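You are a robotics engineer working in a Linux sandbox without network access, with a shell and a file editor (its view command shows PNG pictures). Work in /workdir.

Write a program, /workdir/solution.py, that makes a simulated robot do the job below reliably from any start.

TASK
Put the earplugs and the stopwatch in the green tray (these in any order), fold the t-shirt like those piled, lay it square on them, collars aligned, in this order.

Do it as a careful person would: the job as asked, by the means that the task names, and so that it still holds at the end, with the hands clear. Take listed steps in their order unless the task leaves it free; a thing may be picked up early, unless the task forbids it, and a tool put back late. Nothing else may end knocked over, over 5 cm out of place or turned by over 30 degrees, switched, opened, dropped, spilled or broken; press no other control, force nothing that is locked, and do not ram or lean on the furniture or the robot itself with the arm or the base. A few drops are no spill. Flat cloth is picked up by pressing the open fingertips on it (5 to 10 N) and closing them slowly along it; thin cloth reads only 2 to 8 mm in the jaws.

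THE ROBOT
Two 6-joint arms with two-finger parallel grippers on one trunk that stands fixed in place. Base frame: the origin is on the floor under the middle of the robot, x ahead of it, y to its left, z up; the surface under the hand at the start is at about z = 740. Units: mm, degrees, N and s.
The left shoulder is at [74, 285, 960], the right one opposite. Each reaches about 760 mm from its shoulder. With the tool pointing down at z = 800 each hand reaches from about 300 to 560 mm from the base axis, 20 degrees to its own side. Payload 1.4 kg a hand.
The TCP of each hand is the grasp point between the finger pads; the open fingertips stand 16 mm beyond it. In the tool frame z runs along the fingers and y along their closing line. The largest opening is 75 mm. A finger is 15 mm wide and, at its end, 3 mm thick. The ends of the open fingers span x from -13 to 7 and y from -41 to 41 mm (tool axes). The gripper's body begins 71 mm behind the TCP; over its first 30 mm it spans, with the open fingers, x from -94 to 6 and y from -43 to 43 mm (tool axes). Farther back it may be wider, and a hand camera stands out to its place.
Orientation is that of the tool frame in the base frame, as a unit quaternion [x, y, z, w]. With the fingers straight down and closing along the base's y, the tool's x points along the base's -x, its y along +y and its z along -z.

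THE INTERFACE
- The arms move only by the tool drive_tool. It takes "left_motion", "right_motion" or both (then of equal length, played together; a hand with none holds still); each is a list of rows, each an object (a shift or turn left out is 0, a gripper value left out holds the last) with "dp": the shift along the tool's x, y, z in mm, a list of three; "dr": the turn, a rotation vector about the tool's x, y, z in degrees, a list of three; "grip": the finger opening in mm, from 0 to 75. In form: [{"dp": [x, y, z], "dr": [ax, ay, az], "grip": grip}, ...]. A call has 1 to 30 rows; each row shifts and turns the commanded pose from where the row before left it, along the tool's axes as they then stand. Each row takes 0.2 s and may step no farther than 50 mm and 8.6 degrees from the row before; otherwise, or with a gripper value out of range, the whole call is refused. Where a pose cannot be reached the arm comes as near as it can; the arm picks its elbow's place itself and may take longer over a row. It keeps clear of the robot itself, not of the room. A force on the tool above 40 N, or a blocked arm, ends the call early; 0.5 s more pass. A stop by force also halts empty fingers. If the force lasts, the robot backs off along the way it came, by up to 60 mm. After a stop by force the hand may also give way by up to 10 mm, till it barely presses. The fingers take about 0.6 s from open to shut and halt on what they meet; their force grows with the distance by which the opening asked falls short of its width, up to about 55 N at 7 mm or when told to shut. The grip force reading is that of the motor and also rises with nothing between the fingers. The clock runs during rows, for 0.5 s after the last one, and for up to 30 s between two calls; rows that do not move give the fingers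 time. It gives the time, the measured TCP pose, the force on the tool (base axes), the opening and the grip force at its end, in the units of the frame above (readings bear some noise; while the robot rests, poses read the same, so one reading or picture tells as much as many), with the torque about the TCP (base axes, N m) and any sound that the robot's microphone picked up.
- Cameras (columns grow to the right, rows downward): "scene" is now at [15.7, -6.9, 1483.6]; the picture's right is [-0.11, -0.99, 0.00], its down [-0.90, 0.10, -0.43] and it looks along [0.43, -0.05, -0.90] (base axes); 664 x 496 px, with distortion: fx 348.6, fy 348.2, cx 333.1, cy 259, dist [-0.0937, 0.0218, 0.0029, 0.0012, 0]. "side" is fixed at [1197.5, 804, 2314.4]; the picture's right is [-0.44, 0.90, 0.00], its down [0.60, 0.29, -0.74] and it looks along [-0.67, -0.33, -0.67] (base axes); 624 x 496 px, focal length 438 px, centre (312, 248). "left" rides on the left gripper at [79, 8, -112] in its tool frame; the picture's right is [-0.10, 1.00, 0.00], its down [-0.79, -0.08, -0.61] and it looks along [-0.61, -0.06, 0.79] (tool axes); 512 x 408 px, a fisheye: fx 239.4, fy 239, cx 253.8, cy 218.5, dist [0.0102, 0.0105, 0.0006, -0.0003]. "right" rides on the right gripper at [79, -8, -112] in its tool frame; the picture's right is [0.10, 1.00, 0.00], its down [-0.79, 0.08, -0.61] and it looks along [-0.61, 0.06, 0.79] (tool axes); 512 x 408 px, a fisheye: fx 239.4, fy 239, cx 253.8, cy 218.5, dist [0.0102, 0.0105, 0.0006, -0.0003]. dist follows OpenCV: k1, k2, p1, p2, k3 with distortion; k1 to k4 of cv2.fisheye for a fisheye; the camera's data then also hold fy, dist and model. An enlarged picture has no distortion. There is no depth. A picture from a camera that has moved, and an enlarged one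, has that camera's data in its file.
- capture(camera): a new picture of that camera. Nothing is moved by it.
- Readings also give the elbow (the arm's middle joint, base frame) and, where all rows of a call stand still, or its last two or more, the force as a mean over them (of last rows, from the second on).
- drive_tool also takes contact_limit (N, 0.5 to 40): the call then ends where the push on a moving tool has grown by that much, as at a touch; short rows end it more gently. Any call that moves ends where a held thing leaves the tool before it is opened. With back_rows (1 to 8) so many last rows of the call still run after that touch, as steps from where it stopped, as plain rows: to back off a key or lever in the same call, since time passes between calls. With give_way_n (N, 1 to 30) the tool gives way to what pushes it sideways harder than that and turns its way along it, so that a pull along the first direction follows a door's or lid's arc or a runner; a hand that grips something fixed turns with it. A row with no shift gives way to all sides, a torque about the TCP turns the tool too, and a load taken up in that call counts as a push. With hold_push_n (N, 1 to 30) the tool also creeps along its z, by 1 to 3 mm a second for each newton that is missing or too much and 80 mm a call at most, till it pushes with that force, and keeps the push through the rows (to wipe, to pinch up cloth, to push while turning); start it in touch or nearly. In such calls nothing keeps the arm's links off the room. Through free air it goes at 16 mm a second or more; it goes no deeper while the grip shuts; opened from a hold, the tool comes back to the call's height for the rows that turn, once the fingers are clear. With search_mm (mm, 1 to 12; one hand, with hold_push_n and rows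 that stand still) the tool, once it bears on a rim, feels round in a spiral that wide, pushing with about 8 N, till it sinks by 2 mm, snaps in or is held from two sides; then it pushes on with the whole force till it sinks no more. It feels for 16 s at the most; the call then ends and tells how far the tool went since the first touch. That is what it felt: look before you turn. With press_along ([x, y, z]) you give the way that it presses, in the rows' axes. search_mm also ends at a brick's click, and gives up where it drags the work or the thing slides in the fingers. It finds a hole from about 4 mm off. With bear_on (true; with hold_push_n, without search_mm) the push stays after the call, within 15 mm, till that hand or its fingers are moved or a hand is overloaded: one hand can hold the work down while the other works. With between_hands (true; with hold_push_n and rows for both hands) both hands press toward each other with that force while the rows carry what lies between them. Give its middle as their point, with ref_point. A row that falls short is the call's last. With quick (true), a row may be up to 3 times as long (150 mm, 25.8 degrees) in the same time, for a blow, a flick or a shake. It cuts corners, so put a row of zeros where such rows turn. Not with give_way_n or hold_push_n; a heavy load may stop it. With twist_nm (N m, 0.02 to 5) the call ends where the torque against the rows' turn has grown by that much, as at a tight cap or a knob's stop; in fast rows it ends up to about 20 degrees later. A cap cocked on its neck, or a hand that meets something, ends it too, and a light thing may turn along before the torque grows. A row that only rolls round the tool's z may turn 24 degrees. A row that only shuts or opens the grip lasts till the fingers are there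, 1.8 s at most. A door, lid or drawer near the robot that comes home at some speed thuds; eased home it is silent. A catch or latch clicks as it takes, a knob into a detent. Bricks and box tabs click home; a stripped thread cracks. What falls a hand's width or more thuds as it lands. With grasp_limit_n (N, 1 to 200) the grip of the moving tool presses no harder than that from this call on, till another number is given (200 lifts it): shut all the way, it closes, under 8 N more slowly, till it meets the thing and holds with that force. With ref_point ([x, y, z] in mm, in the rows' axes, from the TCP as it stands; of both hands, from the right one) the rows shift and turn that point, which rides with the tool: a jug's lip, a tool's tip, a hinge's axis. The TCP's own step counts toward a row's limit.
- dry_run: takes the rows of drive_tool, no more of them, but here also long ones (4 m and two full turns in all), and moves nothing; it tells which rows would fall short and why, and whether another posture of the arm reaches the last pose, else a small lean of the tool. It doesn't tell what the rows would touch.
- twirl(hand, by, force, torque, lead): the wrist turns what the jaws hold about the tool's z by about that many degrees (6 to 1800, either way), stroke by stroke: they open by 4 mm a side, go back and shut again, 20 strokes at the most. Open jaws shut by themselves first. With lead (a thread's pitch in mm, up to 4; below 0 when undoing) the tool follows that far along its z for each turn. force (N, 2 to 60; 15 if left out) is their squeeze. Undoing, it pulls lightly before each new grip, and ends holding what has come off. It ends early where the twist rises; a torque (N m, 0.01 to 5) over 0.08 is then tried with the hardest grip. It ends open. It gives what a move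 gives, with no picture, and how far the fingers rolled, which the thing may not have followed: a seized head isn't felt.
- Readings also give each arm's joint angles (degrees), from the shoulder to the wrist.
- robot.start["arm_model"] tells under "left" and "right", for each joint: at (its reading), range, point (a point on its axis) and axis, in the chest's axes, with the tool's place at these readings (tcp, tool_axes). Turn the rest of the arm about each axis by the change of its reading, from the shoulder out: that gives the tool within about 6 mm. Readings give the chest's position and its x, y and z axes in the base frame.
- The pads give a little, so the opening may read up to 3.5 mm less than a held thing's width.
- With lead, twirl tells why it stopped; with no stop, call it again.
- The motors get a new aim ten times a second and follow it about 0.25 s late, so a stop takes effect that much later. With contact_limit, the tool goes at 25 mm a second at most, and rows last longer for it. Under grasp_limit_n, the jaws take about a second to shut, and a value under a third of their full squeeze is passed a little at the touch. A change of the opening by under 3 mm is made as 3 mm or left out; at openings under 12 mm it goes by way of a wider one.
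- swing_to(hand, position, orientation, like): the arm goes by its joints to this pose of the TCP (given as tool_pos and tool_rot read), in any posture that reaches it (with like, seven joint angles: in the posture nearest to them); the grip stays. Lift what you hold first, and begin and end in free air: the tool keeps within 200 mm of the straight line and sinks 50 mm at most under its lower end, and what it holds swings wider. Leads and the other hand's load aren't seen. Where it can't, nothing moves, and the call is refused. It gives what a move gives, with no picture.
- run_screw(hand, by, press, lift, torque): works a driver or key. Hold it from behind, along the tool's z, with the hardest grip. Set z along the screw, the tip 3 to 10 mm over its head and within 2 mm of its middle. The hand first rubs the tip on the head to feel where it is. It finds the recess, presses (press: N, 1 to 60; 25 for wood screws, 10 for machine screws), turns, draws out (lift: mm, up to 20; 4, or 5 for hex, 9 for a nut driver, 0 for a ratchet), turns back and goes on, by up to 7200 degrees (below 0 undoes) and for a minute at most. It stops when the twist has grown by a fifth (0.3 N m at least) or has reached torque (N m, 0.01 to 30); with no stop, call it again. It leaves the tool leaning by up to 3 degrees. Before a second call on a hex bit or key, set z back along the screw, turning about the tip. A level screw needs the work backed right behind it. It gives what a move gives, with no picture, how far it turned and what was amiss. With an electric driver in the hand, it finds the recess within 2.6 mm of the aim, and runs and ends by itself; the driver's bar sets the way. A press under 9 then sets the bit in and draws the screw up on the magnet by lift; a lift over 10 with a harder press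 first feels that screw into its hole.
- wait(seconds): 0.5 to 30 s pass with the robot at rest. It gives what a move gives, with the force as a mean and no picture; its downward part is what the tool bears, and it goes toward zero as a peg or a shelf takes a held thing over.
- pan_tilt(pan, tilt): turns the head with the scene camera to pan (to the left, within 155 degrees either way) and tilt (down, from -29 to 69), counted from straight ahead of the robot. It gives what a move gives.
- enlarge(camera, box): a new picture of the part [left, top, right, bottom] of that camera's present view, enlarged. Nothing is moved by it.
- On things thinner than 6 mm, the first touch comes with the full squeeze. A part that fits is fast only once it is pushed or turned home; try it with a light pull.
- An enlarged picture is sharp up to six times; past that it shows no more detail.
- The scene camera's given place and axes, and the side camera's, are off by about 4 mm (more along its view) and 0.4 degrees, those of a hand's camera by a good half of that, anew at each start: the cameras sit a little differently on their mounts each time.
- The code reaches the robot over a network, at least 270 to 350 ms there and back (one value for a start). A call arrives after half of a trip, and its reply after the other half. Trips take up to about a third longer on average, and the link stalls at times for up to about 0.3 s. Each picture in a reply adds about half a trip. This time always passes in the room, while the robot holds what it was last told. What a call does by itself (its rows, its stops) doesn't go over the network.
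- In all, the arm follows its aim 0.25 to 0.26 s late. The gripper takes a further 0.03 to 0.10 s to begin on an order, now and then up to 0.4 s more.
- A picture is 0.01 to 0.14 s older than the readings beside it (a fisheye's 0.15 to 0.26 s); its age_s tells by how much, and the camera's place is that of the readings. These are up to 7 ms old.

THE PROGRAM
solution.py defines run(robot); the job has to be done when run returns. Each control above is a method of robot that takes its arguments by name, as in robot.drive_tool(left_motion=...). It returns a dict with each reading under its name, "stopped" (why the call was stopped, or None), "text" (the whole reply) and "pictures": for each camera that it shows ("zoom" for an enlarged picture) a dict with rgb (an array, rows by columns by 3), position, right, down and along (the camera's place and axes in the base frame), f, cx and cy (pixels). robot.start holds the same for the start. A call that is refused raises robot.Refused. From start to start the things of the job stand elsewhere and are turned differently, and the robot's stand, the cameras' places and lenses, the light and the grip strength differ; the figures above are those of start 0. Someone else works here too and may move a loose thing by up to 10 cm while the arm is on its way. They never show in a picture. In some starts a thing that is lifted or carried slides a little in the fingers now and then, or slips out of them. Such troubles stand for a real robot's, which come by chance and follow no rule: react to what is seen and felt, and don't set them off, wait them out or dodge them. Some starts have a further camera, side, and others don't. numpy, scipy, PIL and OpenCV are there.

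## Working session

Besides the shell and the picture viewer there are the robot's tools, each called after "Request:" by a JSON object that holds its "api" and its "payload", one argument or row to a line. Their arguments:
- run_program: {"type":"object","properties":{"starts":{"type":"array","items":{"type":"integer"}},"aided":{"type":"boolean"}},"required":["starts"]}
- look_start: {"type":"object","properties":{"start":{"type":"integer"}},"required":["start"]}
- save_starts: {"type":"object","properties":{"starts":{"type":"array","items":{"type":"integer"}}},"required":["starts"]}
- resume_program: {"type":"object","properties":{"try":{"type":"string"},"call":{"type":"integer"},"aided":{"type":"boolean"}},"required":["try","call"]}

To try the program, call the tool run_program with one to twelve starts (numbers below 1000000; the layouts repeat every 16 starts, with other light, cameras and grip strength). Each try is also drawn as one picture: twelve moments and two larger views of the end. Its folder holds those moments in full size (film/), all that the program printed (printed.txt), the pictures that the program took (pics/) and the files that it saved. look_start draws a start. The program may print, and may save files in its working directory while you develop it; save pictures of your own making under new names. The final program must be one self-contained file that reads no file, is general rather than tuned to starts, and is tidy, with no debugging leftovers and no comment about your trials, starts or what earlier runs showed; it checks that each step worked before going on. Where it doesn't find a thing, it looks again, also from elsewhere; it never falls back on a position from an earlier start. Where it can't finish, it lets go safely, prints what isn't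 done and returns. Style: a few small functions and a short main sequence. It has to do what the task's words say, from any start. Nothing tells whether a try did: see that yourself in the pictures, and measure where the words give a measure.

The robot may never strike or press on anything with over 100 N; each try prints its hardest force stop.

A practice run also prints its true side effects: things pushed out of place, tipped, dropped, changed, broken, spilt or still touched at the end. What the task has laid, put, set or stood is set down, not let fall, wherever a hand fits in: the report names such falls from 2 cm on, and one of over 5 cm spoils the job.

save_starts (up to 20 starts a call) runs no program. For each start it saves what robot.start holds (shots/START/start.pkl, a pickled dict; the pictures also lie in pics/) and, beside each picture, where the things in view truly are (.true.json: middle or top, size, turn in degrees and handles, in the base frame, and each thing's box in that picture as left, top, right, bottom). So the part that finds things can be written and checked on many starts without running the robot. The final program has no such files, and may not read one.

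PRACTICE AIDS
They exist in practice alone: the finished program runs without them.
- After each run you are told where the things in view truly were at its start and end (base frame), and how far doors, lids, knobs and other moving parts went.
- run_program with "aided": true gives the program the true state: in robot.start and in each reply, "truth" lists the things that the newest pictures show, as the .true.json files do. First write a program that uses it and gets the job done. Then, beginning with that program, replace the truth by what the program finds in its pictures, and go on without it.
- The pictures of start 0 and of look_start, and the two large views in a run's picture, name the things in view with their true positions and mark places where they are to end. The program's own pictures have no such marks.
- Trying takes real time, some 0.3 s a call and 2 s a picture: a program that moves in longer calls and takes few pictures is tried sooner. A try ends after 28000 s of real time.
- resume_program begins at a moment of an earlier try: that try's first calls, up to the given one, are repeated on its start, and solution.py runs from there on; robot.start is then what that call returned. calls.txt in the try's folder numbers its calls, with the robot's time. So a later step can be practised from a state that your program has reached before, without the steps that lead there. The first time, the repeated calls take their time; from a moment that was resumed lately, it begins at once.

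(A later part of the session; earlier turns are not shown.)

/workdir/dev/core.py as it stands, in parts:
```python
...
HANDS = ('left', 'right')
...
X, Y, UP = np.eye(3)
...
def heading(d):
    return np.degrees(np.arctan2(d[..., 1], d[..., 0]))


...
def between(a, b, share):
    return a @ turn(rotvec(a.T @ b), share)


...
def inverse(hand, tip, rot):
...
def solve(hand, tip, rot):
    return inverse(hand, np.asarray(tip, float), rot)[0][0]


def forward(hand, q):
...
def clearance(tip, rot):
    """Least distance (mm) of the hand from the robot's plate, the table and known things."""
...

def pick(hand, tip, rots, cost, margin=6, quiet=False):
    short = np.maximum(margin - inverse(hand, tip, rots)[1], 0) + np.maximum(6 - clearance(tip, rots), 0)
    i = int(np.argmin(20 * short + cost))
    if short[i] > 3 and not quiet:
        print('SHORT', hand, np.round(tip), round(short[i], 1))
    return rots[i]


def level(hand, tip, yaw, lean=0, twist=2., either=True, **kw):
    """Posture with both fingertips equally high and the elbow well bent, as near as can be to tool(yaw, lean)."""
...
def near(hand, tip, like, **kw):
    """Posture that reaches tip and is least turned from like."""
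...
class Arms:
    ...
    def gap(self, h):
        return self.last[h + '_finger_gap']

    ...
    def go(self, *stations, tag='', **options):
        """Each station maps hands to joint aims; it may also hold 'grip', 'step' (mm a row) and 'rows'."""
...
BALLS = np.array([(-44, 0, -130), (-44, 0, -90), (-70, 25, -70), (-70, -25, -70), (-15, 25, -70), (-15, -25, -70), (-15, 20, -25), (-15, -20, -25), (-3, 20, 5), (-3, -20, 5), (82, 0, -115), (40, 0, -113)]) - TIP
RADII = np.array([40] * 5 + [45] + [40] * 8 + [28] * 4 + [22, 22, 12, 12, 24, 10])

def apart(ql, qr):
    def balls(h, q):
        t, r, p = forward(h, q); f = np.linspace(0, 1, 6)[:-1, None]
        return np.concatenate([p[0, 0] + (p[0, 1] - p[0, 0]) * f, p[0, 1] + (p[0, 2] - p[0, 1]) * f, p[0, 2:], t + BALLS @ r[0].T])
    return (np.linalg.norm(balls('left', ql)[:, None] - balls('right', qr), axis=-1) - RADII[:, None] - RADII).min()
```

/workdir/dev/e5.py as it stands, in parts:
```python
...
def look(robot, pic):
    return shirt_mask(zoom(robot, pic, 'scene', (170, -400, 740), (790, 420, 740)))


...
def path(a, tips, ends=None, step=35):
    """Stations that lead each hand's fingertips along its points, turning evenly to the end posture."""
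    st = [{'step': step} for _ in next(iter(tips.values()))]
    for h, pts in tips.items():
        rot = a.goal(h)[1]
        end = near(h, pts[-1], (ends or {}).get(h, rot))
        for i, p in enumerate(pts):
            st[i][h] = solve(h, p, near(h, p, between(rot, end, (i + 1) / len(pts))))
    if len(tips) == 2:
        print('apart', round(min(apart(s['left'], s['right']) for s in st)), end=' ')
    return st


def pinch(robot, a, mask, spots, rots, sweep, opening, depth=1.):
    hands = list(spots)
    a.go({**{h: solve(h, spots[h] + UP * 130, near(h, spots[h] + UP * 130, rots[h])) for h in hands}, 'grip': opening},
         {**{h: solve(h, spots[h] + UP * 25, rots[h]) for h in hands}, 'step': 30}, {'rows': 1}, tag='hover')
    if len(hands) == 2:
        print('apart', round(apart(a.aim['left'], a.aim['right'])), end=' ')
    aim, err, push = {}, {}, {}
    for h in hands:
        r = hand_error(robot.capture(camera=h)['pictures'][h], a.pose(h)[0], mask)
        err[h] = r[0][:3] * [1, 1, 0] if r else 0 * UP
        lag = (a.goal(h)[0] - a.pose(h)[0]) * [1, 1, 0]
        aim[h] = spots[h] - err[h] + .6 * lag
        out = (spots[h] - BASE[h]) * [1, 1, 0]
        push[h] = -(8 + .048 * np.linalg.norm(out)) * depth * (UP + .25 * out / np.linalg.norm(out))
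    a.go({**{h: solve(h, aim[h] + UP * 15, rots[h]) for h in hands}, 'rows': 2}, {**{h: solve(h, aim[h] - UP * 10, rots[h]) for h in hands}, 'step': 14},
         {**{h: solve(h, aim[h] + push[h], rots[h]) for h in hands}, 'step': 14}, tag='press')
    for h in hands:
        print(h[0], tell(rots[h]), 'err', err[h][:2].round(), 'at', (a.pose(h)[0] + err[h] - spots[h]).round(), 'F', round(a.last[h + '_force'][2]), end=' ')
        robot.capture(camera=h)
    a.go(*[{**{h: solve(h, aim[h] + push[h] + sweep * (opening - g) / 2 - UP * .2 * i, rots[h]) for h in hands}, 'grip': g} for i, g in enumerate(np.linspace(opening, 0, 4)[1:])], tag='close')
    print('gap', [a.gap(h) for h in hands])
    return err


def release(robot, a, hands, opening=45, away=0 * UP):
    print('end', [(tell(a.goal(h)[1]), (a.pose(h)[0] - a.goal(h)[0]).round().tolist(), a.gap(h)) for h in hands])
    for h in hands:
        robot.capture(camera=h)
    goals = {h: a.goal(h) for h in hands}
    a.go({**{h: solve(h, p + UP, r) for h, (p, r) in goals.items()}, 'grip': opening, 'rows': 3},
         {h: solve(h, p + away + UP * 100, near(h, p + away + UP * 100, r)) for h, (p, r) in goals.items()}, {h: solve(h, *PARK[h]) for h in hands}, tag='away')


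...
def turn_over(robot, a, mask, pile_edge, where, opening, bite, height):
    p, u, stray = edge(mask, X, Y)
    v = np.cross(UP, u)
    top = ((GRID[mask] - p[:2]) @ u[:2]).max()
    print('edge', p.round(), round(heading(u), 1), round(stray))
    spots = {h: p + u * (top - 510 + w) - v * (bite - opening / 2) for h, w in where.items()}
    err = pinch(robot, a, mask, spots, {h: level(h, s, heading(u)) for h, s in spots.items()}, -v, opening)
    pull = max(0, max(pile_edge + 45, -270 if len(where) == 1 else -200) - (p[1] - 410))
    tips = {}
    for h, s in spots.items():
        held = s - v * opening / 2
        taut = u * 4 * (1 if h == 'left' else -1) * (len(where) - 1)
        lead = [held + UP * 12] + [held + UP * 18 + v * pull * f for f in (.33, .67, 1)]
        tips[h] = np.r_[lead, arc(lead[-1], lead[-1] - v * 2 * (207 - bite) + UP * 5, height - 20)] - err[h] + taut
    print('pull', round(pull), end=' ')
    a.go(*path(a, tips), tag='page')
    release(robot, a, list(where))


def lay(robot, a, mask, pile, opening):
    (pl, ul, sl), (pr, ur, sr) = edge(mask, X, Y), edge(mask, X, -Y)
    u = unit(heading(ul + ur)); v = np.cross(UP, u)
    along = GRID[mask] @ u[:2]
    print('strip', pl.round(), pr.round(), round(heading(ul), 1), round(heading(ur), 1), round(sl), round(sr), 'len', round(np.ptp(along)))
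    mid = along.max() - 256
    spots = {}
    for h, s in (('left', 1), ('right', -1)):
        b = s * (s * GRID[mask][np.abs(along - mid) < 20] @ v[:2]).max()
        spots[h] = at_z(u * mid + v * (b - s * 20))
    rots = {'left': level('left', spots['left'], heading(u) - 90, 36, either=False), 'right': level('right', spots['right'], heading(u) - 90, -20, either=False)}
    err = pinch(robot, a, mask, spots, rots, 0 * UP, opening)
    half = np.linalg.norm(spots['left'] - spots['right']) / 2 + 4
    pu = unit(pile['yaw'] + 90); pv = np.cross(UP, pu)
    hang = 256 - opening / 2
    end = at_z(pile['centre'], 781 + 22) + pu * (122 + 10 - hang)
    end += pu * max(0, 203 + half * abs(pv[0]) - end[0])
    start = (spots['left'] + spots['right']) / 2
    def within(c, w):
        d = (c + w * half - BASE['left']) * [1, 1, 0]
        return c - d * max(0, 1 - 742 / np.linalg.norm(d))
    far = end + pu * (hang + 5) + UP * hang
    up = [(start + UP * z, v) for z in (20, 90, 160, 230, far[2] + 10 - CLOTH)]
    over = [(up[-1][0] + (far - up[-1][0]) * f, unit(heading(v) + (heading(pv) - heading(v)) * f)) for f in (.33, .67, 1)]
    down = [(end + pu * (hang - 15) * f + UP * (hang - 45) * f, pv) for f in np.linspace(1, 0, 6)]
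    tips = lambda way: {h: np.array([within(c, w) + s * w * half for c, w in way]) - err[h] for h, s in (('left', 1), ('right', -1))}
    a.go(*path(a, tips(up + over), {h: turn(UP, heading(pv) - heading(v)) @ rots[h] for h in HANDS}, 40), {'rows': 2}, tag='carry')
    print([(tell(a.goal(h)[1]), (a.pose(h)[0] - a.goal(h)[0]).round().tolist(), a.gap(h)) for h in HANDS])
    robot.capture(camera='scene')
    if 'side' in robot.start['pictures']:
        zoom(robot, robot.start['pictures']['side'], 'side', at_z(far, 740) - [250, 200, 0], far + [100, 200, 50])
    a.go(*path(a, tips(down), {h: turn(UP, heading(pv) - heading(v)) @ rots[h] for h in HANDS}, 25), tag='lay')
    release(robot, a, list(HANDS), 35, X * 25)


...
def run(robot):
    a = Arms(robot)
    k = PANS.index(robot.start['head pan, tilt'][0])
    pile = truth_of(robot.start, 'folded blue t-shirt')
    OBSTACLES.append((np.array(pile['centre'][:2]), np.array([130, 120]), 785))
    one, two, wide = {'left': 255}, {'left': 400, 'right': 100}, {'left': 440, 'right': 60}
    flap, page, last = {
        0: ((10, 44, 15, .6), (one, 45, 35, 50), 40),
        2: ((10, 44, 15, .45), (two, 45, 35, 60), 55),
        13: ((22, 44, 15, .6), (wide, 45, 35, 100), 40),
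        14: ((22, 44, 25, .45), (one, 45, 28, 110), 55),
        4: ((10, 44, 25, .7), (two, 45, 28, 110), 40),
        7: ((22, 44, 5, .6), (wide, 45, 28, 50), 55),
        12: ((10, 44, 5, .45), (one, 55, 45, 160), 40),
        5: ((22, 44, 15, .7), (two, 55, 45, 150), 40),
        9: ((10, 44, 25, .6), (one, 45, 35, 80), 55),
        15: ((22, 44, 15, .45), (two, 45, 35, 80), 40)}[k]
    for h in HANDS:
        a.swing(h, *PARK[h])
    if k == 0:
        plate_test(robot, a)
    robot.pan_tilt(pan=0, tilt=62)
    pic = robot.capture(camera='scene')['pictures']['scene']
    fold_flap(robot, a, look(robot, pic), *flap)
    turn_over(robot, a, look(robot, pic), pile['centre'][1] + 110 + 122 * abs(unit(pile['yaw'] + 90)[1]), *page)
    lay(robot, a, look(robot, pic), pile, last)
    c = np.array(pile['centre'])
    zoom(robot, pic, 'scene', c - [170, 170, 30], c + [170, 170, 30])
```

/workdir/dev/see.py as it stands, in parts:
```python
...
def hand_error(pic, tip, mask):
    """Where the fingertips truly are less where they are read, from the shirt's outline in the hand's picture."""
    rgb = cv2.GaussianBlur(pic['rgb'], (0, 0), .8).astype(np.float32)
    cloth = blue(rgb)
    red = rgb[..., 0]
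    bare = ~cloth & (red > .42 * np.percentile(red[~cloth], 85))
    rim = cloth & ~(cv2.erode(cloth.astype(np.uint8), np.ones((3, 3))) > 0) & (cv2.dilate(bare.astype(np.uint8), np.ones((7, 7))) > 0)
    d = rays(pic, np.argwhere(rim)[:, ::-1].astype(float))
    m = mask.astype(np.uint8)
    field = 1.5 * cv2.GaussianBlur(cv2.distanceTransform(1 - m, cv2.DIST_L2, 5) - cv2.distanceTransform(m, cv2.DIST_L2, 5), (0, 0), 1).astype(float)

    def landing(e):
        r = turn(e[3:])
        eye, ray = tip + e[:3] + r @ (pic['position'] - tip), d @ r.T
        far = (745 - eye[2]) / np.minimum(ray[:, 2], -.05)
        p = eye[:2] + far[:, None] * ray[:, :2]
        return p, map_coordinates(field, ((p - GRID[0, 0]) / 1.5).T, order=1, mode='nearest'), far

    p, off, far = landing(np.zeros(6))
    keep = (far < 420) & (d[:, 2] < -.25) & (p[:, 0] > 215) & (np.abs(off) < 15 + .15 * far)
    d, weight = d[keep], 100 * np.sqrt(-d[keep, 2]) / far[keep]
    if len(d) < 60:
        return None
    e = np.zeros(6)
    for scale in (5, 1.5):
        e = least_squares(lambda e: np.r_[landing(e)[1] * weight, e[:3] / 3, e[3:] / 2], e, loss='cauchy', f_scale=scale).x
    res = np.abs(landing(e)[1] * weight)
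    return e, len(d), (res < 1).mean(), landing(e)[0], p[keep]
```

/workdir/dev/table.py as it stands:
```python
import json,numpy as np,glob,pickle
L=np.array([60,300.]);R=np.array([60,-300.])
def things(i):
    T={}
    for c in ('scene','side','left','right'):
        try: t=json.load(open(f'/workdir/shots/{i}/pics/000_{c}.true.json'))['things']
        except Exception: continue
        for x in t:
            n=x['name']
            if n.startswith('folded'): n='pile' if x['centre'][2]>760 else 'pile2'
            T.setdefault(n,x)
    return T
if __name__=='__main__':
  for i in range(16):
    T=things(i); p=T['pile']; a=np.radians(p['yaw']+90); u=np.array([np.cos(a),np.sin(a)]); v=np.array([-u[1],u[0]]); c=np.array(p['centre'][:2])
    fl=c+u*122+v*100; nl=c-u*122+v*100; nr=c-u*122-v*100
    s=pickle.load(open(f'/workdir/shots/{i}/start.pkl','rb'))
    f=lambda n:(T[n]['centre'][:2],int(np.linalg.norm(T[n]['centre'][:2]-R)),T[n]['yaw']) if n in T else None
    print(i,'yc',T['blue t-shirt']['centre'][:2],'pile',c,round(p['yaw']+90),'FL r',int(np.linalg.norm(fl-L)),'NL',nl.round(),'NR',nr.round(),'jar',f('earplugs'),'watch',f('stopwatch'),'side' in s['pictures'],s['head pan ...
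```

```bash
cd /workdir/dev; python3 - <<'E'
s=open('core.py').read()
s=s.replace('''def pick(hand, tip, rots, cost, margin=6, quiet=False):
    short = np.maximum(margin - inverse(hand, tip, rots)[1], 0) + np.maximum(6 - clearance(tip, rots), 0)
''','''def pick(hand, tip, rots, cost, margin=6, quiet=False, other=None):
    q, room = inverse(hand, tip, rots)
    short = np.maximum(margin - room, 0) + np.maximum(6 - clearance(tip, rots), 0)
    if other is not None:
        cost = cost + 3 * np.maximum(55 - apart(**{hand: q, HANDS[hand == 'left']: other}), 0)
''')
i=s.index('def apart(')
s=s[:i]+'''def apart(left, right):
    def balls(h, q):
        t, r, p = forward(h, q); f = np.linspace(0, 1, 6)[:-1, None]
        return np.concatenate([p[:, :1] + (p[:, 1:2] - p[:, :1]) * f, p[:, 1:2] + (p[:, 2:3] - p[:, 1:2]) * f, p[:, 2:], t[:, None] + BALLS @ r.transpose(0, 2, 1)], 1).astype(np.float32)
    a, b = balls('left', left), balls('right', right)
    d2 = (a * a).sum(-1)[:, :, None] + (b * b).sum(-1)[:, None] - 2 * a @ b.transpose(0, 2, 1)
    return (np.sqrt(d2.clip(0)) - RADII[:, None] - RADII).min((1, 2))
'''
open('core.py','w').write(s)

s=open('see.py').read()
s=s.replace("red > .42 *","red > .5 *")
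open('see.py','w').write(s)

s=open('e5.py').read()
s=s.replace("st[i][h] = solve(h, p, near(h, p, between(rot, end, (i + 1) / len(pts))))","st[i][h] = solve(h, p, near(h, p, between(rot, end, (i + 1) / len(pts)), other=st[i].get('left')))")
s=s.replace("round(min(apart(s['left'], s['right']) for s in st))","round(min(apart(s['left'], s['right'])[0] for s in st))")
s=s.replace("round(apart(a.aim['left'], a.aim['right']))","round(apart(a.aim['left'], a.aim['right'])[0])")
s=s.replace("""    err = pinch(robot, a, mask, spots, {h: level(h, s, heading(u)) for h, s in spots.items()}, -v, opening)
""","""    rots = {'left': level('left', spots['left'], heading(u))}
    if 'right' in where:
        rots['right'] = level('right', spots['right'], heading(u), other=solve('left', spots['left'], rots['left']))
    err = pinch(robot, a, mask, spots, rots, -v, opening)
""")
s=s.replace("def lay(robot, a, mask, pile, opening):","def lay(robot, a, mask, pile, opening, single=False):")
s=s.replace("""    err = pinch(robot, a, mask, spots, rots, 0 * UP, opening)
    half = np.linalg.norm(spots['left'] - spots['right']) / 2 + 4
""","""    half = np.linalg.norm(spots['left'] - spots['right']) / 2 + 4
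    start = (spots['left'] + spots['right']) / 2
    if single:
        spots, half = {'right': start}, 0
        rots = {'right': level('right', start, heading(u) - 90)}
    hands = list(spots)
    err = pinch(robot, a, mask, spots, rots, 0 * UP, opening)
""")
s=s.replace("""    start = (spots['left'] + spots['right']) / 2
    def within(c, w):
""","""    def within(c, w):
        if single:
            return c
""")
s=s.replace("for h, s in (('left', 1), ('right', -1))}\n    a.go(*path(a, tips(up + over)","for h, s in (('left', 1), ('right', -1)) if h in hands}\n    a.go(*path(a, tips(up + over)")
s=s.replace("@ rots[h] for h in HANDS}","@ rots[h] for h in hands}").replace("a.gap(h)) for h in HANDS])","a.gap(h)) for h in hands])").replace("release(robot, a, list(HANDS), 35, X * 25)","release(robot, a, hands, 35, X * 25)")
s=s.replace("""        15: ((22, 44, 15, .45), (two, 45, 35, 80), 40)}[k]""","""        3: ((16, 44, 15, .6), (one, 45, 22, 60), 45),
        6: ((16, 44, 15, .7), (two, 45, 22, 40), 60),
        15: ((22, 44, 15, .45), (two, 45, 35, 80), 40)}[k]""")
s=s.replace("lay(robot, a, look(robot, pic), pile, last)","lay(robot, a, look(robot, pic), pile, last, k in (3, 6, 13, 4))")
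open('e5.py','w').write(s)
E
cat core.py see.py e5.py > ../solution.py; cd /tmp; time python3 /workdir/dev/fake2.py 0 13 5 6 15 3 2>&1 | cut -c1-220
```

```text
== 0
plate 0 None
plate 75 None
l y12 l16 t12 err [0. 0.] at [ -8.   2. -32.] F 0 gap [4]
end [('y7 l35 t-16', [0.0, 0.0, 0.0], 4)]
edge [423.  35. 742.] 2.1 1
l y2 l6 t2 err [0. 0.] at [ -6.   5. -30.] F 0 gap [4]
pull 105 end [('y-2 l38 t-44', [0.0, 0.0, 0.0], 4)]
strip [427. -64. 742.] [ 427. -274.  742.] 2.1 2.0 1 1 len 510
apart 73 l y-88 l36 t-88 err [0. 0.] at [ -6.   6. -34.] F 0 r y-88 l14 t92 err [0. 0.] at [ -7.  -1. -27.] F -1 gap [4, 4]
apart 86 [('y-72 l81 t-70', [0.0, 0.0, 0.0], 4), ('y-92 l23 t4', [0.0, -0.0, 0.0], 4)]
apart 120 end [('y-94 l73 t-116', [0.0, 0.0, 0.0], 4), ('y-89 l14 t91', [0.0, -0.0, 0.0], 4)]
T 72
== 13
l y12 l14 t12 err [0. 0.] at [ -8.   2. -32.] F 0 gap [4]
end [('y9 l32 t-17', [0.0, -0.0, 0.0], 4)]
edge [423.  35. 742.] 2.1 1
apart 57 l y-6 l46 t-6 err [0. 0.] at [ -9.   4. -38.] F 0 r y-18 l12 t162 err [0. 0.] at [ -3.  -6. -25.] F -1 gap [4, 4]
pull 175 apart 55 end [('y-8 l63 t-34', [0.0, 0.0, 0.0], 4), ('y-18 l12 t162', [0.0, -0.0, 0.0], 4)]
strip [424.  13. 742.] [ 424. -197.  742.] 1.9 2.0 1 1 len 511
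r y92 l0 t92 err [0. 0.] at [ -6.  -3. -29.] F -1 gap [4]
[('y89 l15 t-22', [0.0, -0.0, 0.0], 4)]
end [('y82 l7 t-112', [0.0, -0.0, 0.0], 4)]
T 66
== 5
l y12 l24 t12 err [0. 0.] at [ -8.   1. -34.] F -1 gap [4]
end [('y7 l38 t-7', [0.0, -0.0, 0.0], 4)]
edge [473.  84. 742.] 2.1 1
apart 54 l y-2 l44 t-2 err [0. 0.] at [ -9.   3. -37.] F -1 r y2 l22 t2 err [0. 0.] at [ -4.  -6. -30.] F 0 gap [4, 4]
pull 126 apart 55 end [('y0 l64 t-28', [0.0, -0.0, 0.0], 4), ('y2 l22 t2', [0.0, -0.0, 0.0], 4)]
strip [476.  22. 742.] [ 476. -189.  742.] 2.1 2.1 1 1 len 511
apart 74 l y-88 l36 t-88 err [0. 0.] at [ -7.   5. -33.] F -1 r y-88 l14 t92 err [0. 0.] at [ -7.  -2. -30.] F 0 gap [4, 4]
apart 88 [('y-74 l82 t-70', [0.0, -0.0, 0.0], 4), ('y-103 l24 t13', [0.0, 0.0, 0.0], 4)]
apart 81 end [('y-95 l36 t-95', [0.0, -0.0, 0.0], 4), ('y-95 l14 t85', [0.0, 0.0, 0.0], 4)]
T 69
== 6
l y12 l12 t12 err [0. 0.] at [ -8.  -0. -31.] F 0 gap [4]
end [('y12 l18 t1', [0.0, 0.0, 0.0], 4)]
edge [423. 185. 742.] 2.1 1
apart 57 l y2 l22 t2 err [0. 0.] at [ -8.   2. -34.] F 0 r y50 l22 t50 err [0. 0.] at [ -3.  -8. -33.] F 0 gap [4, 4]
pull 118 apart 55 end [('y-1 l41 t-18', [0.0, -0.0, 0.0], 4), ('y50 l22 t50', [0.0, -0.0, 0.0], 4)]
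strip [426.  92. 742.] [ 426. -118.  742.] 2.1 2.1 1 1 len 511
r y92 l10 t92 err [0. 0.] at [ -6.  -5. -31.] F 0 gap [4]
[('y92 l16 t46', [0.0, -0.0, 0.0], 4)]
end [('y90 l9 t103', [0.0, -0.0, 0.0], 4)]
T 66
== 15
l y12 l10 t12 err [0. 0.] at [ -8.  -0. -31.] F 0 gap [4]
end [('y13 l16 t-2', [0.0, 0.0, 0.0], 4)]
edge [423. 185. 742.] 2.1 1
apart 28 l y2 l22 t2 err [0. 0.] at [ -8.   2. -34.] F 0 r y-178 l10 t2 err [0. 0.] at [ -4.  -7. -33.] F -1 gap [4, 4]
pull 132 apart 55 end [('y-2 l38 t-14', [0.0, -0.0, 0.0], 4), ('y169 l12 t-19', [0.0, 0.0, 0.0], 4)]
strip [425. 118. 742.] [425. -92. 742.] 1.9 2.0 1 1 len 511
apart 74 l y-88 l36 t-88 err [0. 0.] at [ -6.   3. -29.] F 0 r y-88 l14 t92 err [0. 0.] at [ -6.  -4. -29.] F -1 gap [4, 4]
apart 86 [('y-85 l69 t-76', [0.0, -0.0, 0.0], 4), ('y-111 l19 t26', [0.0, 0.0, 0.0], 4)]
apart 64 end [('y-107 l36 t-107', [0.0, -0.0, 0.0], 4), ('y-98 l26 t145', [0.0, 0.0, 0.0], 4)]
T 68
== 3
l y12 l12 t12 err [0. 0.] at [ -8.  -0. -31.] F 1 gap [4]
end [('y12 l18 t1', [0.0, 0.0, 0.0], 4)]
edge [423. 185. 742.] 2.1 1
l y2 l0 t2 err [0. 0.] at [ -6.   2. -27.] F 1 gap [4]
pull 137 end [('y2 l10 t-49', [0.0, 0.0, 0.0], 4)]
strip [426. 106. 742.] [ 426. -105.  742.] 2.1 2.1 1 1 len 511
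r y92 l12 t92 err [0. 0.] at [ -6.  -5. -31.] F -1 gap [4]
[('y86 l18 t45', [0.0, -0.0, 0.0], 4)]
end [('y95 l29 t161', [-0.0, -0.0, 0.0], 4)]
T 61
real	0m16.183s
user	0m15.170s
sys	0m0.630s
```

```bash
cd /workdir/dev; sed -i "s/(two, 45, 22, 40), 60)/(wide, 45, 22, 40), 60)/; s/(two, 45, 35, 80), 40)}/(wide, 45, 35, 80), 40)}/" e5.py; cat core.py see.py e5.py > ../solution.py; cd /tmp; python3 /workdir/dev/fake2.py 6 15 2 4 2>&1 | grep -E "apart|SHORT" | cut -c1-150
```

```text
apart 48 l y2 l32 t2 err [0. 0.] at [ -9.   2. -35.] F 0 r y-30 l12 t150 err [0. 0.] at [ -3.  -8. -33.] F 0 gap [4, 4]
pull 118 apart 55 end [('y-5 l51 t-14', [0.0, -0.0, 0.0], 4), ('y-30 l12 t150', [0.0, -0.0, 0.0], 4)]
apart 51 l y2 l32 t2 err [0. 0.] at [ -9.   2. -36.] F 0 r y-30 l12 t150 err [0. 0.] at [ -3.  -7. -32.] F -1 gap [4, 4]
pull 132 apart 55 end [('y-5 l47 t-11', [0.0, -0.0, 0.0], 4), ('y-30 l12 t150', [-0.0, 0.0, 0.0], 4)]
apart 74 l y-88 l36 t-88 err [0. 0.] at [ -6.   3. -29.] F 0 r y-88 l14 t92 err [0. 0.] at [ -6.  -4. -29.] F -1 gap [4, 4]
apart 88 [('y-85 l69 t-76', [0.0, -0.0, 0.0], 4), ('y-111 l19 t26', [-0.0, 0.0, 0.0], 4)]
apart 64 end [('y-107 l36 t-107', [0.0, 0.0, 0.0], 4), ('y-98 l26 t145', [-0.0, 0.0, 0.0], 4)]
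apart 79 l y-2 l38 t-2 err [0. 0.] at [ -8.   4. -36.] F -1 r y174 l8 t-6 err [0. 0.] at [ -4.  -5. -27.] F 0 gap [4, 4]
pull 175 apart 55 end [('y-7 l56 t-20', [0.0, -0.0, 0.0], 4), ('y158 l17 t-71', [0.0, -0.0, 0.0], 4)]
apart 90 l y-88 l36 t-88 err [0. 0.] at [ -6.   5. -31.] F -1 r y-88 l20 t92 err [0. 0.] at [ -6.  -2. -27.] F 0 gap [4, 4]
apart 104 [('y-76 l81 t-73', [0.0, 0.0, 0.0], 4), ('y-106 l24 t19', [0.0, -0.0, 0.0], 4)]
apart 76 end [('y-97 l41 t-94', [0.0, -0.0, 0.0], 4), ('y-98 l20 t82', [0.0, -0.0, 0.0], 4)]
apart 77 l y-2 l30 t-2 err [0. 0.] at [ -8.   3. -35.] F 0 r y178 l10 t-2 err [0. 0.] at [ -4.  -6. -29.] F 0 gap [4, 4]
pull 126 apart 55 end [('y-11 l56 t-25', [0.0, 0.0, 0.0], 4), ('y156 l17 t-65', [-0.0, -0.0, 0.0], 4)]
```

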